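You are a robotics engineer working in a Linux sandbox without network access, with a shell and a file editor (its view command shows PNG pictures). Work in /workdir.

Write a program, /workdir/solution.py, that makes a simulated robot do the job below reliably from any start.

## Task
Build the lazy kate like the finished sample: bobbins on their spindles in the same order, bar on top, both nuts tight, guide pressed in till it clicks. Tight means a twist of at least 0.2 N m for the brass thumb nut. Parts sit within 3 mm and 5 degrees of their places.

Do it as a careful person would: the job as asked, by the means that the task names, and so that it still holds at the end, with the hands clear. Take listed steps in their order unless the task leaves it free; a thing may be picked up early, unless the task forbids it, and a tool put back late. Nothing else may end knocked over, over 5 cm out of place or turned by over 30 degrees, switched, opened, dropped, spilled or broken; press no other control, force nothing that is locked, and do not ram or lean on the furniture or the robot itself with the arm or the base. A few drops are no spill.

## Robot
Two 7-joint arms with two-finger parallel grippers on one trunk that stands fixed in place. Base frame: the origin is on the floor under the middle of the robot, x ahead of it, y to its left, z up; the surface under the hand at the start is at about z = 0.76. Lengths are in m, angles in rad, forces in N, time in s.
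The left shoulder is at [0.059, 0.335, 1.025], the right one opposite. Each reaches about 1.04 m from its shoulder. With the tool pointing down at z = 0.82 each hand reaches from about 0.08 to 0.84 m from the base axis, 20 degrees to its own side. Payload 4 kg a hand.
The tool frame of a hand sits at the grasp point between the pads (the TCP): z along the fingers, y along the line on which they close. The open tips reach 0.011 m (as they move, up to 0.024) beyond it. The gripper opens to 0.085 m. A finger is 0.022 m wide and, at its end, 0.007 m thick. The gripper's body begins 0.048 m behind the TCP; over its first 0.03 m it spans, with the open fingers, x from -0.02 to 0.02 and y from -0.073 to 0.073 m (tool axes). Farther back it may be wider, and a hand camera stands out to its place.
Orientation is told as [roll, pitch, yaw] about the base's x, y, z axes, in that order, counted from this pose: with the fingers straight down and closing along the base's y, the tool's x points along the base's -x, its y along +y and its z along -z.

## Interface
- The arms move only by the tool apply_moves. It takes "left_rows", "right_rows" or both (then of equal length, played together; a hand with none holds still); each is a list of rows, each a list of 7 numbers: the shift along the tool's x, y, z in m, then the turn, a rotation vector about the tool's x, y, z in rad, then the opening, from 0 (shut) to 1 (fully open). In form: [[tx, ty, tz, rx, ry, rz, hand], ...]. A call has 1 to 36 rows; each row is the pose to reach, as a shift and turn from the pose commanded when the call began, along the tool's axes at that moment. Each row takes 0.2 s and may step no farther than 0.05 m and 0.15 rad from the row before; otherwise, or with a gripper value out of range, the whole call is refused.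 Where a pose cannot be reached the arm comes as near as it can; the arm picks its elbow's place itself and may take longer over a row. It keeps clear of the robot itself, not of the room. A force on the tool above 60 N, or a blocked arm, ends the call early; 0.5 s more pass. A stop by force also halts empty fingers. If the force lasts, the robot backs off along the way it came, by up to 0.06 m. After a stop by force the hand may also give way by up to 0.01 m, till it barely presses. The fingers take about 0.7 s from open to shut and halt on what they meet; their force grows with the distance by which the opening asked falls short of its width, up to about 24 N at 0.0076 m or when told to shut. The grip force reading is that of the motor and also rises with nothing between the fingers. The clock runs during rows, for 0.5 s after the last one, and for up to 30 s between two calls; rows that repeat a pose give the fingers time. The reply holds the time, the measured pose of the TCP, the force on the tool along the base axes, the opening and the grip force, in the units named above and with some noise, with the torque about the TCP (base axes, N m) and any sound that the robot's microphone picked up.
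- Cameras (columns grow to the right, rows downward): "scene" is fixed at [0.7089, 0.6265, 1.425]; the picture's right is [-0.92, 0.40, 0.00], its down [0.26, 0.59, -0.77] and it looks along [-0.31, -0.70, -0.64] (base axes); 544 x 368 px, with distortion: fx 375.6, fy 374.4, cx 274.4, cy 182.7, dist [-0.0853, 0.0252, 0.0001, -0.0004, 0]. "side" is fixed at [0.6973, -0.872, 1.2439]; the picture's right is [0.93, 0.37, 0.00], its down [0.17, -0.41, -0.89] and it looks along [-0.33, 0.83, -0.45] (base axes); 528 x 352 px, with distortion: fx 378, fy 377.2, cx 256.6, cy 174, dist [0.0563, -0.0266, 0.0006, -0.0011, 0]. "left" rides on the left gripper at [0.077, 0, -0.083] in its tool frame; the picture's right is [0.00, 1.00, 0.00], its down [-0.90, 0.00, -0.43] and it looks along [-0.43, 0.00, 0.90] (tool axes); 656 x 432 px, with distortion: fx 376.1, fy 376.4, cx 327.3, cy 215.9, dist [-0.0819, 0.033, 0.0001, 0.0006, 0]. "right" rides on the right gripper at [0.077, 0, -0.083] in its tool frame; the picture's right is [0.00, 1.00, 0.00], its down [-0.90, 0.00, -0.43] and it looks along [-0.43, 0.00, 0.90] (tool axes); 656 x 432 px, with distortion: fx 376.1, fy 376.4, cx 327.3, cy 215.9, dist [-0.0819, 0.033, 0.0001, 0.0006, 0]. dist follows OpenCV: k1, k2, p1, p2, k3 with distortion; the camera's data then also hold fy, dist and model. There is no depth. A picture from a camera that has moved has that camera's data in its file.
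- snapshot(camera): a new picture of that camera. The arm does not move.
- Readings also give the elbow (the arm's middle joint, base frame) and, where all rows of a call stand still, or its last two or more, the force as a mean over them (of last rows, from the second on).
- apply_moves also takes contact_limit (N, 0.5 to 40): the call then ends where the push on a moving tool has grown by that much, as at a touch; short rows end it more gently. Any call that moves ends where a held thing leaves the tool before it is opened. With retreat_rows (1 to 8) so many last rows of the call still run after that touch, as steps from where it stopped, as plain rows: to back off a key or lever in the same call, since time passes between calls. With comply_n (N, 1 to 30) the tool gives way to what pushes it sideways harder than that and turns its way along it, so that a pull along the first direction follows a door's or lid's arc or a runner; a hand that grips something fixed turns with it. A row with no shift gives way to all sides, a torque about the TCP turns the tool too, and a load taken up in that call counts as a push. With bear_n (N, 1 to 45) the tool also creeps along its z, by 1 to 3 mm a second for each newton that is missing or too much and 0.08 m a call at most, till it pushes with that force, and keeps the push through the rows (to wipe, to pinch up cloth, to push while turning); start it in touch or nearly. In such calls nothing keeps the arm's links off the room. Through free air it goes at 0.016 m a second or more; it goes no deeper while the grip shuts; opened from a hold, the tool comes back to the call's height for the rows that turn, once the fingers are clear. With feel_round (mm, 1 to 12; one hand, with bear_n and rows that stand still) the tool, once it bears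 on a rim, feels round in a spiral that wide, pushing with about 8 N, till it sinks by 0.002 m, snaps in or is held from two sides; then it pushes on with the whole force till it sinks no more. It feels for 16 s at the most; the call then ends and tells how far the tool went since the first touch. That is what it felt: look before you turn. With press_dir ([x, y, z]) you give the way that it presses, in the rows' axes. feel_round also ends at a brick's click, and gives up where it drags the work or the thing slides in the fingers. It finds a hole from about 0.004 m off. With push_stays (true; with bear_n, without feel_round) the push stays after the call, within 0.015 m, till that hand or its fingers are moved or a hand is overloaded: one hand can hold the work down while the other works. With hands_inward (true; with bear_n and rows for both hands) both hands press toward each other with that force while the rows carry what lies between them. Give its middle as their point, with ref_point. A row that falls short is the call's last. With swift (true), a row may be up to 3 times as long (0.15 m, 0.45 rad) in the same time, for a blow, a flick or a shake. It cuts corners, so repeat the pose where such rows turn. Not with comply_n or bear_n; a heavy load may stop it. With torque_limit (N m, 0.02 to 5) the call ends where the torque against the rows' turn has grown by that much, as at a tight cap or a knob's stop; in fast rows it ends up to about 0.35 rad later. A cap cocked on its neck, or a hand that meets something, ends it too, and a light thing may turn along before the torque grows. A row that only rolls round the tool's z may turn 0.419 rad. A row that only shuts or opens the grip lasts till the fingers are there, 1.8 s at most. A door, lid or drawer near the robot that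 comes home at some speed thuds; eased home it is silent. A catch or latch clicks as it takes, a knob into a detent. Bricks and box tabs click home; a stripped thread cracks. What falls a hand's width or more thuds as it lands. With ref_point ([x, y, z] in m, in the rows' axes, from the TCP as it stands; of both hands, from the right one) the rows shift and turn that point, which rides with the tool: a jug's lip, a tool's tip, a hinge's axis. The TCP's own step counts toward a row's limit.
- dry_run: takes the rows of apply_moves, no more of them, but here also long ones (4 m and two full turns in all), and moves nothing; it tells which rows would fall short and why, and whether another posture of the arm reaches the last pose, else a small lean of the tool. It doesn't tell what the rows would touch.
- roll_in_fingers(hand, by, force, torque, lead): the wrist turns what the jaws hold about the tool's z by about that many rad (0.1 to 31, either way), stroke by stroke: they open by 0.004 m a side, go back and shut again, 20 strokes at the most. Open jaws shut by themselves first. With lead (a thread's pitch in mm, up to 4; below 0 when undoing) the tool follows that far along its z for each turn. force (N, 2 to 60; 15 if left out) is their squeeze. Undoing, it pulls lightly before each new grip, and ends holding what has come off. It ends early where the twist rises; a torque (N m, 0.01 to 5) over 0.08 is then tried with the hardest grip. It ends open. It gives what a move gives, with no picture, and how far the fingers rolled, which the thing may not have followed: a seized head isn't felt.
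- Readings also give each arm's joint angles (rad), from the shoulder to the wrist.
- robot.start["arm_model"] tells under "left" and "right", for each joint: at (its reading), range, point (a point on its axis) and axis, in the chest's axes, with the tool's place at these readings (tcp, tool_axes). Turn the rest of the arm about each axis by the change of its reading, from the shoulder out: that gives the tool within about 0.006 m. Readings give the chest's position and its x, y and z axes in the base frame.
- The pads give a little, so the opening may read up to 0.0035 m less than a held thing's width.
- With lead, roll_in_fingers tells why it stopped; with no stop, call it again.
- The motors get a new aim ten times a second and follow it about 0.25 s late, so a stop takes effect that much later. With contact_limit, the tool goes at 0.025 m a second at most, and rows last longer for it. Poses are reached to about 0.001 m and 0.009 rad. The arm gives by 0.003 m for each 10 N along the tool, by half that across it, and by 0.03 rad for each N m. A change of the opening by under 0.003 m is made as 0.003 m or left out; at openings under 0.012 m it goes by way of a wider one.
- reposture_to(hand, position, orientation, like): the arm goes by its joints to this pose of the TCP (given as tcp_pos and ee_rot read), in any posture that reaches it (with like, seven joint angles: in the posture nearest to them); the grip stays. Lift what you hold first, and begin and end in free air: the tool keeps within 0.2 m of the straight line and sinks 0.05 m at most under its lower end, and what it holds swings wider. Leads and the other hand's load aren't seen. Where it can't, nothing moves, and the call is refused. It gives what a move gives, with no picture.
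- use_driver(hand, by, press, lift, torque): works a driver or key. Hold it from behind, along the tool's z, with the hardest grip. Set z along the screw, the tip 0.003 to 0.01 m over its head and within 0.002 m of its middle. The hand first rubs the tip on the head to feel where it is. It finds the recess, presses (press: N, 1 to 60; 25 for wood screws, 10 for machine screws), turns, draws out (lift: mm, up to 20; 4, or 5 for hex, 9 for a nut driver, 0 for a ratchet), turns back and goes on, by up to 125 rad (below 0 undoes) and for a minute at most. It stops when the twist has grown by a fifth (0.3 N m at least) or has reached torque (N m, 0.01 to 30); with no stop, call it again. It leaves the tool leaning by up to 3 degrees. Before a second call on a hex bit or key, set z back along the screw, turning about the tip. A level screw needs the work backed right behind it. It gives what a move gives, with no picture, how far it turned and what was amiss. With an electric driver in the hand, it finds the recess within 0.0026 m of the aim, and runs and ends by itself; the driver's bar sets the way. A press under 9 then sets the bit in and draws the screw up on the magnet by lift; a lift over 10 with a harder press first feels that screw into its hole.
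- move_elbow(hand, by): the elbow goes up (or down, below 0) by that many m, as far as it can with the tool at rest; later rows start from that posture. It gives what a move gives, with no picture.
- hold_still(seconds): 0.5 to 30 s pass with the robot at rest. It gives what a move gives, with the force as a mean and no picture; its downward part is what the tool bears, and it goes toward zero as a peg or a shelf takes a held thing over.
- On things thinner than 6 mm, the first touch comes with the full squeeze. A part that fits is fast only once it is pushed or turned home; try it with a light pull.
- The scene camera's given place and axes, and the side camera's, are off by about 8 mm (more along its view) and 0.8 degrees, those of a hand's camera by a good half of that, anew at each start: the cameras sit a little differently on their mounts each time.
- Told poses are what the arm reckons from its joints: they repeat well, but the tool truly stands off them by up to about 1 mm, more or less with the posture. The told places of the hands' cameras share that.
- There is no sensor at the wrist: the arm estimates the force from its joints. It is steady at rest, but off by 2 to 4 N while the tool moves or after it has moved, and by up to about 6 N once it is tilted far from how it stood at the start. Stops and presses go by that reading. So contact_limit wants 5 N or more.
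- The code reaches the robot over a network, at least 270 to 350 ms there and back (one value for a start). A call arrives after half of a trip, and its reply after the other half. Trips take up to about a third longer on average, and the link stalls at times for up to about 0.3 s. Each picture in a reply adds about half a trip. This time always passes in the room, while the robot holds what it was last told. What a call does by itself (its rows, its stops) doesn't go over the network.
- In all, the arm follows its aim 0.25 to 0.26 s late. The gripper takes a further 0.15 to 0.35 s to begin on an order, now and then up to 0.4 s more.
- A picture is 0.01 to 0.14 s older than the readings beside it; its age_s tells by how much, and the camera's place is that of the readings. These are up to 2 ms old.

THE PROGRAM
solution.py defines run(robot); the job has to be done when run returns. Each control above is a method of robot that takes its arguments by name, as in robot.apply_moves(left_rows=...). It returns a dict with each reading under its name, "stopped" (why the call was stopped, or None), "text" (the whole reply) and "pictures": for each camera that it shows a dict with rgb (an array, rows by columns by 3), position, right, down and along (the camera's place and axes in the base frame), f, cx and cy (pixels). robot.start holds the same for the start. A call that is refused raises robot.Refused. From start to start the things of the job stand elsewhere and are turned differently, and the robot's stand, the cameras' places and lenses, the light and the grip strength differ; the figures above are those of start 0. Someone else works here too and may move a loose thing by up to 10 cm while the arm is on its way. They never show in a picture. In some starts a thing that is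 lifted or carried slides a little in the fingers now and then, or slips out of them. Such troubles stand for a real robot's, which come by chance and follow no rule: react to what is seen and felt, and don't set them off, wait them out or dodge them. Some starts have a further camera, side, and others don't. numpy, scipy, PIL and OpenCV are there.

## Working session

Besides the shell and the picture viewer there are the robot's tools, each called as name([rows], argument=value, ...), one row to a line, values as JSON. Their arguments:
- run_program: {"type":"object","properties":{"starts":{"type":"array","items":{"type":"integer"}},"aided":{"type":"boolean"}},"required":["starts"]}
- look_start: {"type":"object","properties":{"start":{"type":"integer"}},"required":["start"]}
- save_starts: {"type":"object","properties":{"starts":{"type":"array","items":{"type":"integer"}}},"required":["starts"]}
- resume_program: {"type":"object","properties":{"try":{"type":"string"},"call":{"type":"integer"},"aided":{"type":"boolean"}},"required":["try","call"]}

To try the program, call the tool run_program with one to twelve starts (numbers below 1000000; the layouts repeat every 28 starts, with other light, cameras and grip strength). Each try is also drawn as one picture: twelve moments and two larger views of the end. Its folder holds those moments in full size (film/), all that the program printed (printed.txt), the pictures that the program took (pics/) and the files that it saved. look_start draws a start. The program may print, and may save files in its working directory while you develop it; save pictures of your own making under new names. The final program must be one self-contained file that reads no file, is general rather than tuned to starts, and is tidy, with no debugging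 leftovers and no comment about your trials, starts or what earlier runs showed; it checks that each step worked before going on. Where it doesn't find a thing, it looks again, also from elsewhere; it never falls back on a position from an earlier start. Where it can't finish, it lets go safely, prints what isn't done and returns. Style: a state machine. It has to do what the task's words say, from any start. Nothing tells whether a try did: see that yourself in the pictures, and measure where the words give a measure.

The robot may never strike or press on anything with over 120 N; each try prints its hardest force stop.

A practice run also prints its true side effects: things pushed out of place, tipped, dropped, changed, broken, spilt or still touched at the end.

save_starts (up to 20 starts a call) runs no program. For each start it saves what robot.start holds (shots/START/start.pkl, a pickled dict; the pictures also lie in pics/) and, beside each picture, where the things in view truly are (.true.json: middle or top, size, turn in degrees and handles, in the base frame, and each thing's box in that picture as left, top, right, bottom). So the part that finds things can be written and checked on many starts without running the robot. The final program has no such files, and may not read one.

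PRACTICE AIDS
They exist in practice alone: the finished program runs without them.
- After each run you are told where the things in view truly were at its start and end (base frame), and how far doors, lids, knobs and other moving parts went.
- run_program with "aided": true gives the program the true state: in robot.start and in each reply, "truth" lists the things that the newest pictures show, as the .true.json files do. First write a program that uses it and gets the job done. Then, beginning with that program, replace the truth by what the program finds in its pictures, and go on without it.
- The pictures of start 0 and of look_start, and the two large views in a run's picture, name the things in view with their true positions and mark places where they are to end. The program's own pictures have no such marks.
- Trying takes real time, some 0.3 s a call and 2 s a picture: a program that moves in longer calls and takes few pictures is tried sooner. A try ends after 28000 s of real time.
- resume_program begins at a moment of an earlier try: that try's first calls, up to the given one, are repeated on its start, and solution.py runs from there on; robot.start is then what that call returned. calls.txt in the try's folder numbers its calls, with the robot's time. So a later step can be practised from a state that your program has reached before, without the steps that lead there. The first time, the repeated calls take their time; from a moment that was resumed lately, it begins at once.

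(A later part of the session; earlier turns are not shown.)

```bash
cd /workdir; cat dev/p1_core.py dev/p2_shapes.py
```

```text
"""Builds the lazy kate: spindles, bobbins, top bar, thumb nuts and thread guide."""
import contextlib
import functools
import heapq
import itertools
from collections import namedtuple

import cv2
import numpy as np
from scipy.spatial.transform import Rotation, Slerp

# ---------------------------------------------------------------- dimensions (m)

TABLE = 0.760
BOARD = 0.0295
POST, STUD = 0.1075, 0.1345
PITCH, STUD_SPAN, GUIDE_AHEAD = 0.068, 0.115, 0.058
STAND, TABLE_AHEAD = 0.032, 0.235
NUT_TRAVEL, THREAD_ANGLE = 0.006, 6 * 2 * np.pi

FULL_OPENING = 0.085
UPPER_ARM, FOREARM, WRIST_TO_TCP = 0.4207, 0.3145, 0.3095
CAMERA_PLACE, CAMERA_PITCH = np.array([0.077, 0.0, -0.083]), 0.445

UP = np.array([0.0, 0.0, 1.0])

Pose = namedtuple("Pose", "p R")
HERE = Pose(np.zeros(3), np.eye(3))


class StepFailed(Exception):
    """A step did not have the effect that it should have."""


# ---------------------------------------------------------------- geometry

def norm(v):
    return np.linalg.norm(v, axis=-1)


def unit(v):
    return v / np.maximum(norm(v), 1e-12)[..., None]


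def wrap(angle):
    return (angle + np.pi) % (2 * np.pi) - np.pi


def turn(vector):
    return Rotation.from_rotvec(vector).as_matrix()


def turn_of(R):
    return Rotation.from_matrix(R).as_rotvec()


def heading(angle):
    return np.array([np.cos(angle), np.sin(angle), 0.0])


def bearing(v):
    return float(np.arctan2(v[1], v[0]))


def at_height(p, z):
    return np.array([p[0], p[1], z])


def is_upright(pose):
    return abs(pose.R[2, 2]) > 0.7


def to_world(pose, points):
    return pose.p + np.asarray(points) @ pose.R.T


def to_local(pose, points):
    return (points - pose.p) @ pose.R


def compose(a, b):
    return Pose(to_world(a, b.p), a.R @ b.R)


def inverse(a):
    return Pose(-a.p @ a.R, a.R.T)


def shifted(pose, shift):
    return Pose(pose.p + shift, pose.R)


def nudged(pose, twist):
    return Pose(pose.p + twist[:3], turn(twist[3:]) @ pose.R)


def turned_about(pose, point, vector):
    R = turn(vector)
    return Pose(point + R @ (pose.p - point), R @ pose.R)


def turn_onto(a, b):
    """The least turn that takes one direction onto another."""
    return turn(unit(np.cross(a, b)) * np.arccos(np.clip(unit(a) @ unit(b), -1.0, 1.0)))


def jaw_axes(jaws, tilt):
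    """Tool axes with the jaws along that line and the fingers down, but by tilt towards the camera's side."""
    ahead = unit(np.cross(UP, jaws))
    up = np.cross(jaws, ahead)
    return np.column_stack([np.cos(tilt) * ahead + np.sin(tilt) * up, jaws, np.sin(tilt) * ahead - np.cos(tilt) * up])


def tool_axes(azimuth, tilt):
    return jaw_axes(np.cross(heading(azimuth), UP), tilt)


def drawn_up(tool, distance):
    """The tool pose raised as steeply as it can be without moving along the jaws."""
    return shifted(tool, distance * unit(UP - tool.R[2, 1] * tool.R[:, 1]))


def between(a, b, step, angle_step):
    """Poses after a up to b, evenly spaced."""
    w = turn_of(b.R @ a.R.T)
    n = max(1, int(np.ceil(max(norm(b.p - a.p) / step, norm(w) / angle_step))))
    return [Pose(a.p + (b.p - a.p) * k / n, turn(w * k / n) @ a.R) for k in range(1, n + 1)]


def along_route(route, step, angle_step):
    return [pose for a, b in zip(route, route[1:]) for pose in between(a, b, step, angle_step)]


# ---------------------------------------------------------------- shapes

CLOTH, DARK, PINE, BEECH = (70, 78, 100), (60, 35, 20), (240, 212, 160), (220, 188, 130)
BROWN, CREAM, BRASS, WHITE = (175, 115, 80), (245, 232, 210), (215, 180, 70), (235, 232, 228)
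STEEL, DULL_BRASS, GLOSSY, SHADED = (170, 165, 160), (145, 110, 40), (320, 295, 240), (160, 125, 75)
UNKNOWN = (np.nan, np.nan, np.nan)


class Solid:
    """A box, or a cylinder along z, in the axes of the thing that it belongs to."""

    def __init__(self, low, high, colour, is_round):
        self.centre, self.half = np.add(high, low) / 2, np.abs(np.subtract(high, low)) / 2
        self.colour, self.is_round = np.array(colour, float), is_round

    def moved(self, shift):
        return Solid(self.centre - self.half + shift, self.centre + self.half + shift, self.colour, self.is_round)

    def distance(self, points):
        q = np.abs(points - self.centre)
        if self.is_round:
            q = np.stack([np.hypot(q[..., 0], q[..., 1]), q[..., 2]], -1) - self.half[1:]
        else:
            q = q - self.half
        return norm(np.maximum(q, 0.0)) + np.minimum(q.max(-1), 0.0)

    def entry(self, origin, rays):
        """How far each ray (a column) runs before it enters; inf where it misses."""
        o = origin - self.centre
        with np.errstate(all="ignore"):
            a, b = (-self.half - o)[:, None] / rays, (self.half - o)[:, None] / rays
            near, far = np.minimum(a, b), np.maximum(a, b)
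            if self.is_round:
                across = rays[0] ** 2 + rays[1] ** 2
                middle = -(o[:2] @ rays[:2]) / across
                span = np.sqrt(middle ** 2 - (o[:2] @ o[:2] - self.half[0] ** 2) / across)
                near[0], far[0] = middle - span, middle + span
            near, far = near.max(0), far.min(0)
            return np.where((near <= far) & (near > 0), near, np.inf)

    def edges(self, eye, spacing):
        """Points and directions on every line that may show as an outline from the eye."""
        def line(middle, axis):
            n = int(np.clip(2 * self.half[axis] / spacing, 1, 24))
            along = np.eye(3)[axis]
            return middle + np.outer((2 * np.arange(n) + 1 - n) / n * self.half[axis], along), np.tile(along, (n, 1))

        if self.is_round:
            r, offset = self.half[0], eye - self.centre
            angles = np.linspace(0, 2 * np.pi, int(np.clip(2 * np.pi * r / spacing, 16, 48)), endpoint=False)
            ring = np.stack([np.cos(angles), np.sin(angles), 0 * angles], 1)
            ends = (-1, 1) if self.half[2] > 1e-4 else (0,)
            lines = [(r * ring + end * self.half[2] * UP, np.cross(UP, ring)) for end in ends]
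            if norm(offset[:2]) > r and len(ends) > 1:
                graze = np.arccos(r / norm(offset[:2]))
                lines += [line(r * heading(bearing(offset) + side * graze), 2) for side in (-1, 1)]
        elif self.half[2] > 1e-4:
            lines = [line(self.half * np.roll([0, a, b], axis), axis)
                     for axis in range(3) for a in (-1, 1) for b in (-1, 1)]
        else:
            lines = [line(self.half * np.eye(3)[1 - axis] * side, axis) for axis in range(2) for side in (-1, 1)]
        return np.vstack([p for p, _ in lines]) + self.centre, np.vstack([d for _, d in lines])

    def surface(self, spacing):
        ticks = [np.linspace(-1, 1, int(np.ceil(2 * h / spacing)) + 1) for h in self.half]
        grid = np.stack(np.meshgrid(*ticks), -1).reshape(-1, 3)
        grid = grid[np.abs(grid).max(1) == 1]
        if self.is_round:
            grid[:, :2] = unit(grid[:, :2]) * np.abs(grid[:, :2]).max(1, keepdims=True)
        return self.centre + grid * self.half

    def hull(self):
        return self.surface(0.008)


def block(x, y, z, colour=UNKNOWN):
    return Solid(*zip(x, y, z), colour, False)


def slab(x, y, thickness, colour):
    """A board whose top alone has a known colour, as its sides may lie in any shade."""
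    return [block(x, y, (-1e-4, 0.0), colour), block(x, y, (-thickness, -1e-4))]


def rod(radius, z, colour=UNKNOWN, x=0.0, y=0.0):
    return Solid((x - radius, y - radius, z[0]), (x + radius, y + radius, z[1]), colour, True)


def hole(radius, z, x=0.0, y=0.0):
    return rod(radius, (z - 5e-5, z + 5e-5), DARK, x, y)


SLOTS = (-PITCH, 0.0, PITCH)
STUDS = (-STUD_SPAN, STUD_SPAN)
STAND_SLOTS = (-0.075, -0.025, 0.025, 0.075)
FRAME = [*slab((-0.078, 0.035), (-0.13, 0.13), 0.025, PINE), *[rod(0.0091, (0.0, POST), BEECH, y=y) for y in STUDS]]
SHAPES = {
    "base": [*FRAME, *[rod(0.003, (POST, STUD), STEEL, y=y) for y in STUDS],
             *[hole(0.0048, 0.0, y=y) for y in SLOTS], hole(0.0048, 0.0, x=-GUIDE_AHEAD)],
    "sample": [*FRAME, rod(0.0095, (0.0, 0.04), WHITE, x=-GUIDE_AHEAD),
               block((-0.013, 0.013), (-0.13, 0.13), (POST, POST + 0.014), BROWN),
               *[rod(0.0135, (POST + 0.014, POST + 0.03), BRASS, y=y) for y in STUDS],
               block((0.0, 0.025), (-0.075, 0.075), (POST + 0.014, 0.16)),
               *[rod(0.026, (0.0, 0.098), y=y) for y in SLOTS]],
    "stand": slab((-0.025, 0.025), (-0.095, 0.095), STAND, BROWN),
    "spindle": [rod(0.005, (-0.0715, 0.03), BEECH), rod(0.005, (0.03, 0.0715), PINE),
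                rod(0.003, (-0.074, 0.074), BEECH)],
    "bobbin": [rod(0.026, (0.04, 0.049), CREAM), rod(0.026, (-0.049, -0.04), CREAM),
               rod(0.024, (-0.04, 0.04)), hole(0.006, 0.049), hole(0.006, -0.049)],
    "bar": [block((-0.013, 0.013), (-0.13, 0.13), (-0.007, 0.007), BROWN),
            *[hole(0.006, z, y=y) for y in SLOTS for z in (-0.007, 0.007)],
            *[hole(0.0038, z, y=y) for y in STUDS for z in (-0.007, 0.007)]],
    "nut": [rod(0.0133, (0.0078, 0.008), BRASS), rod(0.0133, (-0.0038, 0.0078), DULL_BRASS),
            rod(0.0133, (-0.004, -0.0038), BRASS), rod(0.008, (-0.0078, -0.004), DULL_BRASS),
            rod(0.008, (-0.008, -0.0078), BRASS), hole(0.003, 0.008), hole(0.003, -0.008)],
    "guide": [rod(0.0095, (0.013, 0.028), WHITE), rod(0.0095, (-0.012, 0.001), WHITE),
              rod(0.006, (0.003, 0.01), WHITE), rod(0.0085, (0.001, 0.003)), rod(0.0085, (0.01, 0.013)),
              rod(0.005, (-0.026, -0.012), BRASS), rod(0.003, (-0.028, -0.026), BRASS)],
}
HANGING_SPINDLE = [rod(0.005, (-0.0715, 0.02), SHADED), rod(0.005, (0.02, 0.074)), rod(0.003, (-0.074, 0.0), SHADED)]


def fallen_shape(kind, thread):
    """The part as it shows when it lies on its side, against the board too."""
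    if kind == "bobbin":
        return [rod(0.024, (-0.04, 0.04), thread), *SHAPES[kind][:2], *SHAPES[kind][3:]]
    if kind == "nut":
        return [rod(0.0133, (-0.004, 0.0078), BRASS), rod(0.008, (-0.008, -0.004), BRASS),
                rod(0.0133, (0.0078, 0.008), CLOTH)]
    return [rod(0.0047, (-0.073, 0.073), GLOSSY)] if kind == "spindle" else SHAPES[kind]


def finger_reach(width):
    """How far the fingertips stand beyond the TCP."""
    return 0.024 + 0.057 * (np.sqrt(1 - (width / 0.114 - 0.1) ** 2) - 0.995)


def gripper_shape(width):
    tip, gap = finger_reach(width), width / 2
    shape = [block((-0.02, 0.02), (-0.037, 0.037), (-0.105, -0.048)), rod(0.0375, (-0.14, -0.105)),
             rod(0.046, (-WRIST_TO_TCP, -0.14)), block((-0.055, -0.035), (-0.018, 0.018), (-0.125, -0.085)),
             block((0.062, 0.097), (-0.02, 0.02), (-0.125, -0.088)),
             block((0.04, 0.08), (-0.045, 0.045), (-0.165, -0.14))]
    for side in (-1, 1):
        shape += [block((-0.011, 0.011), (side * gap, side * (gap + 0.0075)), (tip - 0.02, tip)),
                  block((-0.011, 0.011), (side * gap, side * (gap + 0.0125)), (tip - 0.0375, tip - 0.02)),
                  block((-0.0135, 0.0135), (side * gap, side * (gap + 0.03)), (tip - 0.06, tip - 0.033)),
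                  block((-0.0195, 0.0195), (side * 0.012, side * (0.062 + width / 6)), (-0.09, -0.044))]
    return shape


class Thing:
    """Something with a shape and a place."""

    def __init__(self, kind, pose, solids=None):
        self.kind, self.pose = kind, pose
        self.solids = solids or SHAPES[kind]
        self.centres, halves = np.array([[solid.centre, solid.half] for solid in self.solids]).swapaxes(0, 1)
        self.radii, self.radius = norm(halves), norm(np.abs(self.centres) + halves).max()
        self.thread, self.room_wanted = None, 0.0

    def at(self, pose):
        return Thing(self.kind, pose, self.solids)

    def surface(self, spacing):
        return to_world(self.pose, np.vstack([solid.surface(spacing) for solid in self.solids]))

    def distance(self, points):
        local = to_local(self.pose, points)
        return np.min([s.distance(local) for s in self.solids], axis=0)


def lowest_point(thing):
    return thing.surface(0.01)[:, 2].min()


def first_hit(things, eye, rays):
    """For each ray the number of the solid that it meets first (-1 for none), and its colour."""
    depth, number, count = np.full(len(rays), np.inf), np.full(len(rays), -1), 0
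    for thing in things:
        origin, local = to_local(thing.pose, eye), thing.pose.R.T @ rays.T
        offsets = thing.centres - origin
        aside = norm(offsets) ** 2 - np.maximum((offsets @ local).max(1), 0.0) ** 2
        for i in np.flatnonzero(aside < thing.radii ** 2):
            entry = thing.solids[i].entry(origin, local)
            number[entry < depth] = count + i
            depth = np.minimum(depth, entry)
        count += len(thing.solids)
    return number, np.array([solid.colour for thing in things for solid in thing.solids] + [CLOTH])[number]
```

```bash
cd /workdir; cat dev/p3_vision.py
```

```text
# ---------------------------------------------------------------- pictures

Outline = namedtuple("Outline", "points outward contrast")
Match = namedtuple("Match", "view outline edge normal found")
Fit = namedtuple("Fit", "pose share witnesses points")
BLOOM = 0.8
WORK_AREA = ((0.36, 0.90), (-0.66, 0.72))
UPRIGHT, LYING, TURNED_OVER = (turn([0.0, angle, 0.0]) for angle in (0.0, np.pi / 2, np.pi))


def hue_part(difference, share):
    """A difference of colours less that share of its grey, which changes with glare and shade."""
    return difference - share * difference.mean(-1, keepdims=True)


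def outline_of(thing, eye, others, pixel):
    """The thing's colour edges as they show from the eye; pixel is the angle that one pixel spans."""
    spacing = 3 * pixel * norm(thing.pose.p - eye)
    lines = {i: solid.edges(to_local(thing.pose, eye), spacing)
             for i, solid in enumerate(thing.solids) if np.isfinite(solid.colour[0])}
    owner = np.concatenate([np.full(len(points), i) for i, (points, _) in lines.items()])
    points, directions = (np.vstack(field) for field in zip(*lines.values()))
    rays = unit(to_world(thing.pose, points) - eye)
    across = unit(np.cross(rays, directions @ thing.pose.R.T))
    number, colour = first_hit([thing, *others], eye, np.vstack([rays - 0.6 * pixel * across,
                                                                 rays + 0.6 * pixel * across]))
    mine, colour = number.reshape(2, -1) == owner, colour.reshape(2, -1, 3)
    sign = np.where(mine[0], 1.0, -1.0)[:, None]
    difference = sign * (colour[0] - colour[1])
    keep = (mine[0] != mine[1]) & (np.nan_to_num(norm(hue_part(difference, 0.7))) > 40)
    return Outline(points[keep], (sign * across)[keep], difference[keep])


class View:
    """One picture of a hand camera, freed of distortion."""

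    def __init__(self, picture, mount_error, gripper):
        self.K = np.array([[picture["f"], 0, picture["cx"]], [0, picture["fy"], picture["cy"]], [0, 0, 1.0]])
        self.rgb = cv2.undistort(np.asarray(picture["rgb"]), self.K, np.array(picture["dist"], float))
        self.rgb = self.rgb.astype(np.float32)
        u, _, vt = np.linalg.svd(np.column_stack([picture["right"], picture["down"], picture["along"]]))
        self.told = Pose(np.array(picture["position"], float), u @ vt)
        self.mount_error, self.gripper = mount_error, gripper
        self.pixel, self.slack = 1 / self.K[0, 0], 0.001

    @property
    def camera(self):
        return compose(self.told, Pose(self.mount_error[:3], turn(self.mount_error[3:])))

    def project(self, points):
        q = to_local(self.camera, points) @ self.K.T
        return q[..., :2] / np.maximum(q[..., 2:], 1e-6)

    def contains(self, uv, margin=2):
        return ((uv >= margin) & (uv < np.array(self.rgb.shape[1::-1]) - 1 - margin)).all(-1)

    def sample(self, uv):
        uv = np.clip(uv, -9, 9999).astype(np.float32)
        return cv2.remap(self.rgb, uv[..., 0], uv[..., 1], cv2.INTER_LINEAR, borderMode=cv2.BORDER_REPLICATE)

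    def uncovered(self, things, level, margin):
        """Where the picture is not filled, to within a margin, by what these things have above that level."""
        mask = np.ones(self.rgb.shape[:2], np.uint8)
        for points in (to_world(thing.pose, solid.hull) for thing in things for solid in thing.solids):
            points = points[(points[:, 2] > level) & (to_local(self.camera, points)[:, 2] > 0.02)]
            if len(points) > 2:
                cv2.fillConvexPoly(mask, cv2.convexHull(self.project(points).astype(np.int32)), 0)
        return cv2.erode(mask, np.ones((2 * margin + 1,) * 2, np.uint8), borderValue=0)

    def outline(self, thing, others):
        outline = outline_of(thing, self.camera.p, [self.gripper, *others], self.pixel)
        seen = self.contains(self.project(to_world(thing.pose, outline.points)))
        return Outline(*[field[seen] for field in outline])

    def find_edges(self, pose, outline, reach):
        """Searches across the outline for the nearest strong edges of the right contrast."""
        uv = self.project(to_world(pose, outline.points))
        normal = unit((outline.outward @ self.camera.R)[:, :2])
        steps = np.arange(-reach - 1.0, reach + 1.1, 0.5)
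        along = np.array([-1.5, 0.0, 1.5])[:, None, None, None] * (normal[:, ::-1] * [1, -1])[:, None]
        grid = (uv[:, None] + steps[:, None] * normal[:, None] + along).reshape(-1, len(steps), 2)
        weights = np.stack([unit(hue_part(outline.contrast, 0.5)), 1.3 * unit(hue_part(outline.contrast, 1.0))], -1)
        level = self.sample(grid).reshape(3, len(uv), -1, 3) @ weights
        slopes = (level[:, :, :-2] - level[:, :, 2:]).max(-1)
        slope = slopes.mean(0)
        a, b, c = slope[:, :-2], slope[:, 1:-1], slope[:, 2:]
        offset = steps[2:-2] + 0.25 * (a - c) / np.minimum(a - 2 * b + c, -1e-6)
        straight = slopes.min(0)[:, 1:-1] > 0.45 * b
        merit = np.where((b >= a) & (b > c) & straight & (b > 7), b, 0) * np.exp(-(steps[2:-2] / (reach + 1)) ** 2)
        best = np.arange(len(uv)), merit.argmax(1)
        found = merit[best] > 0
        return Match(self, outline, uv + np.where(found, offset[best], 0)[:, None] * normal, normal, found)


def on_table(shift=0.02, yaw=0.2, height=0.0003, lean=0.001):
    """Spread of the six ways in which a thing at rest may be off its assumed place."""
    return np.diag([shift, shift, height, lean, lean, yaw])


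def outlines(thing, views, others):
    """The views that show the thing, each with its outline."""
    shown = []
    for view in views:
        offset = to_local(view.camera, thing.pose.p)
        if offset[2] > 0.02 and view.contains(view.project(thing.pose.p), -thing.radius / view.pixel / norm(offset)):
            shown.append((view, view.outline(thing, others)))
    return [(view, outline) for view, outline in shown if len(outline.points) >= 8]


def match(thing, views, others, reach):
    return [view.find_edges(thing.pose, outline, reach) for view, outline in outlines(thing, views, others)]


def misfit(pose, m):
    """Pixels by which the outline misses each found edge, their change with the thing's pose, and the bright side."""
    points, normal, camera = to_world(pose, m.outline.points[m.found]), m.normal[m.found], m.view.camera
    q = to_local(camera, points)
    slope = np.column_stack([normal, -(normal * q[:, :2]).sum(1) / q[:, 2]]) / (m.view.pixel * q[:, 2:]) @ camera.R.T
    return (((m.view.project(points) - m.edge[m.found]) * normal).sum(1),
            np.hstack([slope, np.cross(points - pose.p, slope)]), np.sign(m.outline.contrast[m.found].sum(1)))


def improve(x, misses, scale):
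    """A few robust Gauss-Newton steps on the misfits of some views, in each of which bright things may bloom."""
    for _ in range(5):
        stiffness, pull = np.eye(len(x)), -x
        for miss, change, bright in misses(x):
            weight = 1 / (1 + (miss / scale) ** 2) ** 2 / (0.1 + len(miss) / 200)
            bloom = weight * bright / np.sqrt(weight.sum() + BLOOM ** -2)
            weighted = change.T * weight - np.outer(change.T @ bloom, bloom)
            stiffness, pull = stiffness + weighted @ change, pull - weighted @ miss
        x = x + np.linalg.solve(stiffness, pull)
    return x


def judge(pose, matches, misfits):
    """The share of the outline that is borne out, where views that bear out little count less."""
    good = np.array([(np.abs(miss) < 1.2).sum() for miss, _, _ in misfits])
    points = np.array([len(m.found) for m in matches])
    witness = good > 0.45 * points
    weight = np.where(witness | (len(matches) < 3), 1.0, 0.5)
    return Fit(pose, weight @ good / max(30, weight @ points), int(witness.sum()), points.sum())


def fit(thing, views, others, freedom, reaches):
    """Moves the thing's outline onto the pictures' edges, along the columns of freedom and by each view's slack."""
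    shown = outlines(thing, views, others)
    common = np.hstack([freedom, np.zeros((6, 3 * len(shown)))])
    ways = {view: common.copy() for view, _ in shown}
    for i, view in enumerate(ways if len(shown) > 1 else ()):
        ways[view][:3, 6 + 3 * i:9 + 3 * i] = view.slack * np.eye(3)

    def place(x, way=common):
        return nudged(thing.pose, way @ x)

    def misses(x):
        for m in matches:
            miss, change, bright = misfit(place(x, ways[m.view]), m)
            yield miss, change @ ways[m.view], bright

    x = drawn_at = np.zeros(common.shape[1])
    for reach in reaches:
        if norm(common @ (x - drawn_at) * [1, 1, 1, 0.1, 0.1, 0.1]) > 0.003:
            shown, drawn_at = outlines(thing.at(place(x)), ways, others), x
        matches = [view.find_edges(place(x, ways[view]), outline, reach) for view, outline in shown]
        if sum(m.found.sum() for m in matches) < 8:
            return Fit(thing.pose, 0.0, 0, sum(len(m.found) for m in matches))
        x = improve(x, misses, 0.6 * reach)
    return judge(place(x), matches, misses(x))


def as_pairs(numbers):
    return np.stack([numbers.real, numbers.imag], -1).astype(np.float32)


def edge_fields(views, plane, colour, known):
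    """The edges that the views agree on in a level plane: where this colour sets in, and (at twice the angle) any."""
    level, eye = plane[0, 0, 2], plane.mean((0, 1)) + 9 * UP
    below = [thing for thing in known if lowest_point(thing) < level]
    backdrop = first_hit(below, eye, unit(plane.reshape(-1, 3) - eye))[1].reshape(plane.shape).astype(np.float32)
    is_plain = norm(cv2.blur(backdrop, (5, 5)) - backdrop) < 1
    weights = np.where(is_plain[..., None], unit(hue_part(colour - backdrop, 0.5)), 0.0).astype(np.float32)
    fields, looks = np.zeros((2, *plane.shape[:2]), np.complex64), np.zeros(plane.shape[:2], np.float32)
    for view in views:
        uv = view.project(plane).astype(np.float32)
        clear = view.uncovered([view.gripper], level, 7) & view.uncovered(known, level, 2)
        seen = cv2.remap(clear, uv, None, cv2.INTER_NEAREST)
        flat = cv2.GaussianBlur(cv2.remap(cv2.blur(view.rgb, (2, 2)), uv, None, cv2.INTER_LINEAR), (0, 0), 0.8)
        slope = np.gradient(flat, axis=0) + 1j * np.gradient(flat, axis=1)
        onset, change = (slope * weights).sum(-1), (hue_part(slope, 0.5) ** 2).sum(-1)
        fields += seen * np.array([onset / (np.abs(onset) + 6), change / (np.abs(change) + 20)])
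        looks += seen
    return as_pairs(fields / (looks + 2))


def candidates(thing, levels, views, known, area, count):
    """Likely places of a thing that rests like this one, from its outline in the planes of those levels."""
    def best_places(power):
        best, best_yaw = np.zeros(ground.shape[:2]), np.zeros(ground.shape[:2])
        for yaw in [0.0] if is_round else np.arange(-span, span, min(2.2 / half, 0.2)):
            patterns = np.zeros((len(levels) + 1, 2 * half + 1, 2 * half + 1, 2), np.float32)
            np.add.at(patterns, (layer, *np.round(turn(yaw * UP)[:2] @ points.T / cell).astype(int) + half),
                      as_pairs((inward * np.exp(1j * yaw)) ** power / sum(layer >= 0)))
            score = sum(cv2.matchTemplate(pair[power - 1], pattern, cv2.TM_CCORR)
                        for pair, pattern in zip(fields, patterns))
            best_yaw[score > best] = yaw
            best = np.maximum(best, score)
        peaks = np.argwhere((best == cv2.dilate(best, np.ones((9, 9), np.uint8))) & (best > 0.1))
        return [Pose(at_height(ground[peak], thing.pose.p[2]), turn(best_yaw[peak] * UP) @ thing.pose.R)
                for peak in sorted(map(tuple, peaks), key=lambda peak: -best[peak])[:count]]

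    cell = 0.0035 if thing.radius > 0.09 else 0.002
    ticks = [np.arange(low, high, cell) for low, high in area]
    ground = np.stack(np.meshgrid(*ticks, [0.0], indexing="ij"), -1)[:, :, 0]
    colour, half = thing.solids[0].colour, int(thing.radius / cell) + 2
    fields = [np.pad(edge_fields(views, ground + level * UP, colour, known), [(0,), (half,), (half,), (0,)])
              for level in levels]

    floor = PINE if lowest_point(thing) > TABLE + 0.02 else CLOTH
    outline = outline_of(thing, thing.pose.p + 3 * UP, [Thing("floor", HERE, [rod(1.0, (0.0, 0.1), floor)])], 0.0003)
    points = outline.points @ thing.pose.R.T
    inward = -outline.outward @ [1, 1j, 0] * np.sign(outline.contrast @ hue_part(colour - floor, 0.5))
    gaps = np.abs(thing.pose.p[2] + points[:, 2:] - levels)
    layer = np.where(gaps.min(1) < 0.011, gaps.argmin(1), -1)
    is_round = thing.solids[0].is_round and thing.pose.R[2, 2] ** 2 > 0.5
    span = np.pi if thing.kind in ("base", "sample", "guide", "nut") or len(levels) > 1 else np.pi / 2
    return unlike(filter(None, itertools.chain(*itertools.zip_longest(best_places(1), best_places(2)))))


def unlike(poses):
    """The poses less those that repeat an earlier one."""
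    kept = []
    for pose in poses:
        if all(norm(pose.p - other.p) > 0.004 or norm(turn_of(pose.R @ other.R.T)) > 0.25 for other in kept):
            kept.append(pose)
    return kept


def fit_singly(base, views):
    """The base fitted in each view by itself, for cameras whose mounts are not known well."""
    return [fit(base, [view], [], on_table(height=0.008, lean=0.01), (14, 10, 7, 3, 2)) for view in views]


def calibrate(mount_error, base, views):
    """Finds how the camera sits on its mount from views of the base; gives the fit of the base."""
    spread, freedom = np.array([0.004, 0.004, 0.006, 0.008, 0.008, 0.008]), on_table(height=0.0007)

    def place(x):
        mount_error[:] = spread * x[:6]
        return nudged(base.pose, freedom @ x[6:])

    def misses(x):
        pose = place(x)
        for m in matches:
            miss, change, bright = misfit(pose, m)
            shift, spin = change[:, :3], change[:, 3:] + np.cross(pose.p - m.view.camera.p, change[:, :3])
            by_mount = -np.hstack([shift @ m.view.told.R, spin @ m.view.told.R]) * spread
            yield miss, np.hstack([by_mount, change @ freedom]), bright

    matches = [m for view, found in zip(views, fit_singly(base, views)) if found.share > 0.6
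               for m in match(base.at(found.pose), [view], [], 2)]
    if len(matches) < 2:
        return Fit(base.pose, 0.0, 0, 0)
    x = improve(np.append(mount_error / spread, np.zeros(6)), misses, 30.0)
    for scale, reach in ((3.0, 5), (2.0, 3), (1.2, 2), (0.8, 2)):
        x = improve(x, misses, scale)
        matches = match(base.at(place(x)), views, [], reach)
    return judge(place(x), matches, misses(x))


def thread_colour(pose, views, others):
    """The colour of the thread of a bobbin that stands or lies there."""
    bobbin, samples = Thing("bobbin", pose), []
    for view in views:
        aims = to_world(pose, bobbin.solids[2].surface(0.008) * [0.7, 0.7, 0.8])
        number, _ = first_hit([bobbin, view.gripper, *others], view.camera.p, unit(aims - view.camera.p))
        uv = view.project(aims)
        uv = uv[(number == 2) & view.contains(uv)]
        if len(uv):
            samples.append(view.sample(uv[None])[0])
    if sum(map(len, samples)) < 15:
        return None
    colours = np.vstack(samples)
    return np.median(200 * unit(colours), axis=0)
```

```bash
cd /workdir; cat dev/p4_arm.py dev/p5_plan.py
```

```text
# ---------------------------------------------------------------- arms

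NEAREST, FARTHEST = 0.28, 0.727
READY_JOINTS = [-0.3, -0.08, 0.1, 1.86, -0.2, 0.96, 0.55]
READINGS_ZERO = np.diag([-1.0, 1.0, -1.0])


class FellShort(StepFailed):
    """The arm could not follow."""


class Arm:
    """One arm: its readings, the pose last commanded, and moves in base coordinates."""

    def __init__(self, robot, name):
        self.robot, self.name = robot, name
        side = 1.0 if name == "left" else -1.0
        self.shoulder = np.array(robot.start["chest position"]) + [0.06, 0.335 * side, 0.0]
        self.ready = Pose(np.array([0.44, 0.45 * side, 1.10]), tool_axes(0.0, CAMERA_PITCH))
        self.side = side
        self.reading = robot.start
        self.aim, self.opening = self.pose, self.width
        self.mount_error = np.zeros(6)
        self.held = None
        self.heard = ""

    @property
    def pose(self):
        R = Rotation.from_euler("xyz", self.reading[self.name + "_ee_rot"]).as_matrix()
        return Pose(np.array(self.reading[self.name + "_tcp_pos"]), R @ READINGS_ZERO)

    @property
    def width(self):
        return self.reading[self.name + "_gripper_width"]

    @property
    def gripper(self):
        return Thing("gripper", self.pose, gripper_shape(self.width))

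    @property
    def wrist(self):
        """The wrist with the room that the robot keeps round it."""
        return Thing("wrist", self.pose, [rod(0.08, (-WRIST_TO_TCP - 0.07, -0.1))])

    @property
    def load(self):
        return self.held.at(compose(self.pose, self.held.pose))

    @property
    def downward(self):
        return (-UP @ self.aim.R).tolist()

    def rows(self, poses):
        hand = float(np.clip(self.opening / FULL_OPENING, 0.0, 1.0))
        p, R = self.aim
        return [[*map(float, (q.p - p) @ R), *map(float, turn_of(R.T @ q.R)), hand] for q in poses]

    def play(self, poses, **options):
        """Runs one row for each pose; tells whether a touch or a twist stopped it."""
        for i in range(0, len(poses), 36):
            chunk = poses[i:i + 36]
            self.reading = self.robot.apply_moves(**{self.name + "_rows": self.rows(chunk)}, **options)
            stopped, short = self.reading["stopped"], "out of reach" in self.reading["text"]
            self.heard += str(self.reading.get("heard", ""))
            self.aim = self.pose if stopped or short or "bear_n" in options else chunk[-1]
            if self.held and self.opening == 0 and ("left the tool" in str(stopped) or self.width < 0.004):
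                kind, self.held = self.held.kind, None
                raise StepFailed(f"the {kind} slipped out of the fingers")
            if short and norm(self.pose.p - chunk[-1].p) + 0.1 * norm(turn_of(self.pose.R @ chunk[-1].R.T)) > 0.004:
                raise FellShort(f"the {self.name} hand fell short")
            if stopped and not options:
                raise StepFailed(f"the {self.name} hand met something")
            if stopped:
                return True
        return False

    def move(self, goal, step=0.03, **options):
        return self.play(between(self.aim, goal, step, 0.1), **options)

    def travel(self, poses):
        """Goes through free air, and there draws the tracked command to what is measured."""
        self.play([*poses, poses[-1]])
        error = np.append(self.pose.p - self.aim.p, turn_of(self.pose.R @ self.aim.R.T))
        self.aim = nudged(self.aim, error * (0.5 if norm(error[:3]) < 0.002 else 1.0))

    def settle(self, goal, point):
        """Goes to the goal and corrects until the point, which rides with the tool, stands right."""
        for _ in range(4):
            self.travel(between(self.aim, goal, 0.01, 0.05))
            if norm((to_world(self.pose, to_local(goal, point)) - point)[:2]) < 0.0004:
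                break

    def rise(self, height):
        """Goes up by that much, or as far as the arm can."""
        with contextlib.suppress(FellShort):
            self.travel(between(self.aim, self.within_reach(drawn_up(self.aim, height)), 0.012, 0.1))

    def bear_down(self, force, **options):
        self.play([self.aim] * 15, bear_n=force, press_dir=self.downward, **options)

    def grip(self, opening):
        self.opening = opening
        self.play([self.aim, self.aim])

    def reposture(self):
        """Goes by the joints to the ready pose and posture, if the robot finds a way."""
        angles = Rotation.from_matrix(self.ready.R @ READINGS_ZERO).as_euler("xyz")
        with contextlib.suppress(self.robot.Refused):
            self.reading = self.robot.reposture_to(hand=self.name, position=self.ready.p.tolist(),
                                                   orientation=angles.tolist(), like=READY_JOINTS)
        self.aim = self.pose

    @property
    def is_contorted(self):
        return np.abs(np.subtract(self.reading[self.name + "_joint angles"], READY_JOINTS)).max() > 0.9

    def keep_elbow_up(self):
        if self.reading[self.name + "_elbow"][2] < 1.15 and norm(self.to_wrist(self.aim)) < 0.62:
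            self.reading = self.robot.move_elbow(hand=self.name, by=0.2)

    def look(self):
        picture = self.robot.snapshot(camera=self.name)["pictures"][self.name]
        return View(picture, self.mount_error, self.gripper)

    def can_follow(self, poses):
        rows = self.rows(poses[::-(len(poses) // 36 + 1)][::-1])
        return "would fall short" not in self.robot.dry_run(**{self.name + "_rows": rows})["text"]

    def to_wrist(self, pose):
        return pose.p - WRIST_TO_TCP * pose.R[:, 2] - self.shoulder

    def wrist_angles(self, pose):
        """Bend of the wrist and twist of the hand for this pose, with the elbow straight up."""
        reach, line = norm(self.to_wrist(pose)), unit(self.to_wrist(pose))
        hinge = unit(np.cross(UP, line))
        cosine = (reach ** 2 + FOREARM ** 2 - UPPER_ARM ** 2) / (2 * reach * FOREARM)
        forearm = turn(hinge * np.arccos(np.clip(cosine, -1.0, 1.0))) @ line
        y, z = pose.R[:, 1], pose.R[:, 2]
        carried = turn_onto(forearm, z) @ hinge
        return np.arccos(np.clip(forearm @ z, -1.0, 1.0)), np.arctan2(np.cross(carried, -y) @ z, -carried @ y)

    def strain(self, pose):
        """How awkward the pose is for this arm; inf where it is out of reach."""
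        reach = norm(self.to_wrist(pose))
        if not NEAREST <= reach <= FARTHEST:
            return np.inf
        bend, twist = self.wrist_angles(pose)
        if bend > 1.85 or abs(twist) > 2.6:
            return np.inf
        near_trunk = max(0.0, 0.4 - reach) + max(0.0, 0.3 - norm((self.shoulder + self.to_wrist(pose))[:2]))
        return 0.12 * twist ** 2 + 15 * max(0.0, reach - 0.67) + 100 * max(0.0, reach - 0.71) + 12 * near_trunk

    def within_reach(self, pose, margin=0.0):
        """The pose, shifted level towards or away from the shoulder as far as that is needed."""
        wrist = self.to_wrist(pose)
        level = np.sqrt(max(np.clip(norm(wrist), NEAREST + margin, FARTHEST - margin) ** 2 - wrist[2] ** 2, 0.0))
        return shifted(pose, (level - norm(wrist[:2])) * heading(bearing(wrist)))


def view_pose(target, azimuth, tilt, distance, lead=0.17):
    """Tool pose whose camera has the target at that distance, by the angle lead above its axis."""
    R, slope = tool_axes(azimuth, tilt), tilt - CAMERA_PITCH + lead
    sight = np.sin(slope) * heading(azimuth) - np.cos(slope) * UP
    return Pose(target - distance * sight - R @ CAMERA_PLACE, R)


# ---------------------------------------------------------------- planning

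Plan = namedtuple("Plan", "arm part part_pose opening grasp goal purpose")
GRIP_WIDTH = {"spindle": 0.010, "bobbin": 0.052, "bar": 0.026, "nut": 0.0265, "guide": 0.019}
PINCHES = {"spindle": (0.044, 0.02, 0.062, 0.0), "bobbin": (0.027, 0.0), "nut": (0.002,),
           "guide": (0.014, 0.022, -0.009)}
SHALLOW, DEEP = 0.005, 0.018
ENTRY = {"spindle": 0.020, "bobbin": 0.128, "bar": 0.027, "nut": 0.007, "guide": 0.016}
HOVER, SLIDE = 0.007, 0.024
APPROACH, DRAG = 0.07, 0.045
STROKE_STEP = 0.14
ALL_ROUND = np.arange(-np.pi, np.pi, np.pi / 12)
CELL, CORNER = 0.004, np.array([0.0, -1.0])


@functools.lru_cache(maxsize=64)
def gripper_points(width):
    shape = gripper_shape(width)
    return np.vstack([solid.surface(0.014 if i < 6 else 0.007) for i, solid in enumerate(shape)])


def clearance(points, poses, things, enough=0.04):
    """Least distance between the things and points that ride with each of the poses."""
    cloud = np.vstack([to_world(pose, points) for pose in poses])
    least = enough
    for thing in things:
        near = cloud[norm(cloud - thing.pose.p) < thing.radius + least]
        if len(near):
            least = min(least, thing.distance(near).min())
    return least


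def crowding(gap):
    return np.inf if gap < 0.0005 else 2.5 * np.exp(-gap / 0.005)


def by_cost(options):
    return sorted(options, key=lambda option: option[0])


def ranked(options, complete):
    """Completes (cost, option) pairs that come cheapest first, which adds to their cost, and gives them in order."""
    done = []
    for cost, option in itertools.chain(options, [(np.inf, None)]):
        while done and done[0][0] < cost:
            yield done.pop(0)
        if cost == np.inf:
            return
        further_cost, completed = complete(option)
        done = by_cost([*done, (cost + further_cost, completed)])


def cheapest(options, further_cost):
    """Of (cost, option) pairs the one whose cost is least once its further cost is added."""
    return next(ranked(by_cost(options), lambda option: (further_cost(option), option)), (np.inf, None))


def long_axis(kind, pose):
    return pose.R[:, 1 if kind == "bar" else 2]


def grasp_styles(part):
    """Ways to take the part, with their costs: its pose as counted, the pinched point, how deep, and tool axes."""
    kind, pose = part.kind, part.pose
    ends = [pose] if kind in ("guide", "nut") else [pose, Pose(pose.p, pose.R @ TURNED_OVER)]
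    pose = max(ends, key=lambda end: end.R[2, 2])
    if kind == "bar":
        lines = (pose.R[:, 0], -pose.R[:, 0]) if is_upright(pose) else ()
        for jaws, along, side, tilt in itertools.product(lines, (0.0, 0.034, 0.06, 0.09, 0.118), (1, -1),
                                                         (0.3, 0.55, 0.75, 0.95)):
            pinch = to_world(pose, [0.0, side * along, 0.0])
            yield 12 * along + 1.5 * (tilt - 0.3), (pose, pinch, SHALLOW, [jaw_axes(jaws, tilt)])
    elif is_upright(pose):
        depth, best_tilt = (SHALLOW, 0.35) if kind == "nut" else (DEEP, 0.5)
        for tilt in (0.2, 0.35, 0.5, 0.62, 0.78, 0.95):
            all_round = [tool_axes(azimuth, tilt) for azimuth in ALL_ROUND]
            yield 2.5 * abs(tilt - best_tilt), (pose, to_world(pose, PINCHES[kind][0] * UP), depth, all_round)
    else:
        rolls = (0.0, 0.3, -0.3, 0.55, -0.55) if kind == "bobbin" else (0.0, 0.2, -0.2)
        for pose, sign, roll in itertools.product(ends, (1, -1), rolls):
            jaws = turn(roll * pose.R[:, 2]) @ unit(np.cross(sign * pose.R[:, 2], UP))
            depth = DEEP if kind == "bobbin" and roll == 0 else SHALLOW
            for height, tilt in itertools.product(PINCHES[kind], (-0.9, -0.7, -0.5, -0.3, 0.0, 0.3, 0.6, 0.9)):
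                cost = 20 * abs(height - PINCHES[kind][0]) + abs(tilt + 0.5) + 3 * abs(roll)
                yield cost, (pose, to_world(pose, height * UP), depth, [jaw_axes(jaws, tilt)])


def grasp_pose(pinch, depth, R, width, floor):
    """Tool pose with the pinched point that deep between the pads, or less, to keep the fingertips off the floor."""
    tip = finger_reach(width)
    tool = Pose(pinch - R @ [-0.009 * R[2, 0] * (depth == SHALLOW), 0.0, tip - depth], R)
    lowest = tool.p[2] + tip * R[2, 2] - 0.011 * abs(R[2, 0]) - (width / 2 + 0.0075) * abs(R[2, 1])
    return drawn_up(tool, max(0.0, floor + min(0.003, 0.15 * width) - lowest) / norm(R[:2, 1]))


def seated_poses(kind, in_hand, seat):
    """(cost, tool pose) for each way that the held part may be turned on its seat; the bar may lean a little."""
    if kind != "bar":
        return [(0.0, compose(turned_about(seat, seat.p, spin * UP), inverse(in_hand))) for spin in ALL_ROUND]
    underside = seat.p - 0.007 * UP
    return [(40 * abs(lean), turned_about(compose(turned_about(seat, seat.p, spin * UP), inverse(in_hand)),
                                          underside, lean * seat.R[:, 1]))
            for spin in (0.0, np.pi) for lean in (0.0, 0.025, -0.025, 0.05, -0.05, 0.075, -0.075)]


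def release_opening(kind):
    return GRIP_WIDTH[kind] + (0.007 if kind == "bobbin" else 0.012)


def release_rise(kind, seated, things):
    """How far short of its seat the part is let go, for the fingers to stay clear, and their clearance."""
    points = gripper_points(release_opening(kind))
    gap = -1.0
    for rise in (0.0, 0.015, 0.03, 0.045) if kind == "bobbin" else (0.0,):
        gap = clearance(points, [shifted(seated, z * UP) for z in rise + np.arange(0, 0.08, 0.015)], things)
        if gap > 0.003:
            break
    return rise, gap


def plan_seating(arm, kind, in_hand, seat, things, present=None):
    """The cost and the best tool pose at the seat for a part held like this, with little turn from the present."""
    def first_cost(seated):
        change = norm(turn_of(seated.R @ present.R.T)) if present else 0.0
        return arm.strain(seated) + arm.strain(shifted(seated, (ENTRY[kind] + HOVER) * UP)) + 0.5 * (change > 0.15)

    def further_cost(seated):
        rise, gap = release_rise(kind, seated, things)
        lowest = to_world(seated, gripper_points(release_opening(kind)))[:, 2].min() + rise
        return 30 * rise + crowding(gap) + (np.inf if lowest < TABLE + (0.002 if present else 0.009) else 0.0)

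    return cheapest([(cost + first_cost(seated), seated) for cost, seated in seated_poses(kind, in_hand, seat)],
                    further_cost)


def plan_grasps(arms, part, others, most=np.inf):
    """Ways to take the part, as plans without a goal, with their costs, the easiest first."""
    def crowding_at(plan):
        points = gripper_points(plan.opening)
        if to_world(plan.grasp, points)[:, 2].min() < TABLE:
            return np.inf
        way = [drawn_up(plan.grasp, z) for z in np.linspace(0, APPROACH, 6)]
        return crowding(clearance(points, way, others) - part.room_wanted)

    def best_of(style):
        arm, part_pose, pinch, depth, tool_turns = style
        options = []
        for R in tool_turns:
            grasp = grasp_pose(pinch, depth, R, width, floor)
            if (R[2, 1] ** 2 < 0.01) or to_local(grasp, pinch)[2] < finger_reach(width) - 0.002:
                strain = arm.strain(grasp) + arm.strain(drawn_up(grasp, APPROACH))
                options += [(strain + extra, Plan(arm, part, part_pose, width + margin, grasp, None, "seat"))
                            for margin, extra in ((0.02, 0.0), (0.009, 0.5))]
        return cheapest(options, crowding_at)

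    floor, width = lowest_point(part), GRIP_WIDTH[part.kind]
    return ranked(by_cost((cost, (arm, *style)) for cost, style in grasp_styles(part) for arm in arms if cost < most),
                  best_of)


def plan_transfers(arms, part, seat, others, most=np.inf):
    """Ways to take the part from where it is to the seat, with their costs, the easiest first."""
    def with_seating(plan):
        cost, seated = plan_seating(plan.arm, part.kind, compose(inverse(plan.grasp), plan.part_pose), seat, others)
        return cost, plan._replace(goal=seated)

    return ranked(plan_grasps(arms, part, others, most), with_seating)


def resting_turns(plan):
    """Turns of the hand after which the part can be let go on the table."""
    kind, jaws = plan.part.kind, plan.grasp.R[:, 1]
    level = turn_onto(jaws, jaws * [1, 1, 0])
    axis, jaws = level @ long_axis(kind, plan.part_pose), level @ jaws
    restings = {"bobbin": (0.0, 1.0, 0.5, -0.5), "nut": (0.0, 1.0, 0.5)}.get(kind, (0.0, 1.0))
    tips = wrap(np.arctan2(axis[2], axis @ np.cross(jaws, UP)) - np.pi * np.array(restings))
    return [turn(tip * jaws) @ level for tip in tips if abs(tip) < 1.8]


def plan_layings(arms, part, others, spots, edge):
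    """Ways to set the part down on one of the spots, each in another pose, with their costs, the easiest first."""
    def with_room(option):
        plan, laid = option
        key = np.append(laid.p, 0.1 * long_axis(part.kind, laid))
        points, load = gripper_points(plan.opening), part.at(laid).surface(0.01)
        if any(norm(key - other) < 0.03 for other in taken) or load[:, 0].min() < edge + 0.025:
            return np.inf, None
        gap = min(clearance(points, [plan.goal], others), clearance(load, [HERE], others))
        if gap < 0.008:
            return np.inf, None
        taken.append(key)
        return crowding(gap - 0.005), option

    options, taken = [], []
    for cost, plan in itertools.islice(plan_grasps(arms, part, others), 16):
        for R in resting_turns(plan):
            middle = (TABLE - lowest_point(part.at(Pose(np.zeros(3), R @ plan.part_pose.R)))) * UP
            tool = Pose(middle + R @ (plan.grasp.p - plan.part_pose.p), R @ plan.grasp.R)
            drop = max(0.0, TABLE + 0.001 - to_world(tool, gripper_points(plan.opening))[:, 2].min())
            for spin, spot in itertools.product(ALL_ROUND[::2], spots) if drop < 0.007 else ():
                place = Pose(at_height(spot, 0.0), turn(spin * UP))
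                goal = compose(place, shifted(tool, drop * UP))
                laid = compose(place, Pose(middle, R @ plan.part_pose.R))
                effort = 2 * norm(spot - part.pose.p) + 0.3 * abs(spin) + 100 * drop + 2 * (not is_upright(laid))
                options.append((cost + effort + plan.arm.strain(goal), (plan._replace(goal=goal, purpose="lay"), laid)))
    return ranked(by_cost(options), with_room)


def plan_detours(arms, part, seat, others, spots, edge):
    """Ways to set the part down such that it can be taken to the seat from there, the easiest first."""
    def with_onward(option):
        plan, laid = option
        return next(plan_transfers(arms, part.at(laid), seat, others, 0.7), (np.inf,))[0], plan

    return ranked(itertools.islice(plan_layings(arms, part, others, spots, edge), 24), with_onward)


def touching(point, azimuth, tilt):
    """Tool pose with the lower edge of the shut fingertips on the point."""
    R = tool_axes(azimuth, tilt)
    return Pose(point - R @ [-0.011, 0.0, finger_reach(0.0)], R)


def plan_drags(arms, part, others, edge):
    """Ways to draw the part into the open with shut fingertips on its top, with their costs, the easiest first."""
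    def with_room(plan):
        way = between(plan.grasp, plan.goal, 0.012, 1.0) + [drawn_up(plan.grasp, z) for z in (0.0, 0.02, 0.04, 0.07)]
        wrist = points[points[:, 2] < -0.1]
        return crowding(min(clearance(points, way, others), clearance(wrist, way, others) - 0.015)), plan

    points, load, axis, options = gripper_points(0.0), part.surface(0.005), long_axis(part.kind, part.pose), []
    top = load[load[:, 2] > load[:, 2].max() - 0.002].mean(0)
    fixed = [thing for thing in others if thing.kind != "nut"]
    for way in map(heading, ALL_ROUND):
        gaps = [clearance(load + share * DRAG * way, [HERE], fixed, 0.03) for share in (0.3, 0.6, 1.0)]
        if min(gaps) < -0.002 or load[:, 0].min() + DRAG * way[0] < edge + 0.03:
            continue
        along = abs(axis @ way)
        cost = 100 * (0.03 - gaps[-1]) + (10 * along if part.kind == "bar" else 1 - along)
        cost += 3 * way[0] * (top[0] > edge + TABLE_AHEAD + 0.08)
        for arm, azimuth, tilt in itertools.product(arms, ALL_ROUND, (0.1, 0.35, 0.6, 0.85)):
            start = touching(top + (-0.008 if part.kind == "nut" else 0.003) * way, azimuth, tilt)
            plan = Plan(arm, part, part.pose, 0.0, start, shifted(start, DRAG * way), "drag")
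            options.append((cost + tilt + arm.strain(plan.grasp) + arm.strain(plan.goal), plan))
    return ranked(by_cost(options), with_room)


def plan_stroke(arm, nut, things):
    """The longest run of tool poses, clockwise round the nut, in which the hand can turn it."""
    points, floor = gripper_points(release_opening("nut")), lowest_point(nut)
    pinch, ahead, best = nut.pose.p + PINCHES["nut"][0] * UP, bearing(nut.pose.p - arm.shoulder), []
    for tilt in (0.25, 0.35, 0.45, 0.55):
        poses = [grasp_pose(pinch, SHALLOW, tool_axes(ahead + aside, tilt), GRIP_WIDTH["nut"], floor)
                 for aside in np.arange(1.4, -1.41, -STROKE_STEP)]
        free = [arm.strain(shifted(pose, 0.04 * UP)) < 1.0 and clearance(points, [pose], things) > 0.0015
                for pose in poses]
        for is_free, group in itertools.groupby(zip(free, poses), key=lambda pair: pair[0]):
            stroke = [pose for _, pose in group]
            if is_free and len(stroke) > len(best) + 1:
                best = stroke
    return best


def by_way_of(arm, start, goal):
    """The two poses, with one between them where the hand would otherwise roll round the wrong way."""
    if abs(arm.wrist_angles(start)[1] - arm.wrist_angles(goal)[1]) < 2.4:
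        return [start, goal]
    middle = (start.p + goal.p) / 2
    return [start, Pose(middle, tool_axes(bearing(middle - arm.shoulder), 0.6)), goal]


def cells(points):
    return tuple(np.moveaxis(np.clip((points[..., :2] - CORNER) / CELL, 0, 499).astype(int), -1, 0))


def relief(things):
    """Map of the heights to clear, with room for a part that slides in the fingers and more round the tippy guide."""
    heights = np.full((500, 500), TABLE + 0.014, np.float32)
    for thing in things:
        points = thing.pose.p + (thing.surface(CELL) - thing.pose.p) * (2.0 if thing.kind == "guide" else 1.0)
        np.maximum.at(heights, cells(points), points[:, 2] + SLIDE)
    return cv2.dilate(heights, cv2.getStructuringElement(cv2.MORPH_ELLIPSE, (9, 9)))


def plan_carry(arm, goal, things, edge):
    """Poses that take the held part to the goal low over the table and away from its edge; none if there are none."""
    start, heights, load = arm.aim, relief(things), arm.held.surface(0.007)
    keys = Rotation.from_matrix([pose.R for pose in by_way_of(arm, start, goal)])
    length = 1.25 * norm((goal.p - start.p)[:2]) + 0.03
    shares = np.linspace(0, 1, 3 + int(max(length / 0.016, (keys[1:] * keys[:-1].inv()).magnitude().sum() / 0.1)))
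    turns = Slerp(np.linspace(0, 1, len(keys)), keys)(shares).as_matrix()
    cloud = np.vstack([load, gripper_points(round(arm.width, 3))[::2]]) @ turns.swapaxes(1, 2)
    hang = cloud[:, :len(load), 2].min(1)
    farthest = max(start.p[0], goal.p[0]) + 0.001
    options = []
    for via in [goal.p[:2], *itertools.product(np.arange(farthest, edge + 0.03, -0.03), np.arange(-0.6, 0.7, 0.04))]:
        corners = np.array([start.p[:2], via, goal.p[:2]])
        way = np.append(0.0, np.cumsum(norm(np.diff(corners, axis=0)) + 1e-6))
        if way[-1] < length + 0.05:
            track = np.column_stack([np.interp(shares * way[-1], way, corners[:, i]) for i in range(2)])
            needed = (heights[cells(track[:, None] + cloud[..., :2])] - cloud[..., 2]).max(1)
            z = np.maximum.accumulate(np.maximum(np.maximum(needed, np.append(needed[1:], 0.0)), start.p[2]))
            risk = (0.02 + np.minimum(z + hang - TABLE, 0.12)) * np.interp(track[:, 0] - edge, (0.03, 0.12), (2.5, 1))
            places = np.column_stack([track, z])
            options.append((risk @ norm(np.diff([start.p, *places], axis=0)), list(map(Pose, places, turns))))
    poses = cheapest(options, lambda poses: 0.0005 * max(map(arm.strain, poses[::3])))[1]
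    return along_route([start, poses[0], *poses, goal], 0.02, 0.12) if poses else []


def plan_route(arm, goal, things, opening):
    """Poses that lead up, across and down to the goal, as low as leaves room to spare; none if there is no way."""
    start = arm.aim
    points = gripper_points(round(opening, 3))
    if arm.held:
        points = np.vstack([points, arm.held.surface(0.007)])
    at_ends = min(clearance(points, [pose], things, 0.012) for pose in (start, goal)) - 0.002
    margin = np.clip(min(min(FARTHEST - reach, reach - NEAREST)
                         for reach in (norm(arm.to_wrist(pose)) for pose in (start, goal))), 0.0, 0.02)
    best = -np.inf, None
    for z in np.arange(max(start.p[2], goal.p[2]), 1.22, 0.02):
        tops = [arm.within_reach(Pose(at_height(pose.p, z), pose.R), margin) for pose in by_way_of(arm, start, goal)]
        legs = [[arm.within_reach(pose, margin) for pose in along_route(leg, 0.016, 0.06)]
                for leg in ([start, tops[0]], tops, [tops[-1], goal])]
        spare = min(clearance(points, legs[1], things) - 0.022, clearance(points, legs[0] + legs[2], things) - at_ends)
        if spare > best[0]:
            best = spare, legs
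        if spare >= 0:
            break
    return [pose for leg in best[1] for pose in leg[::-2][::-1]] if best[0] > -0.018 else []
```

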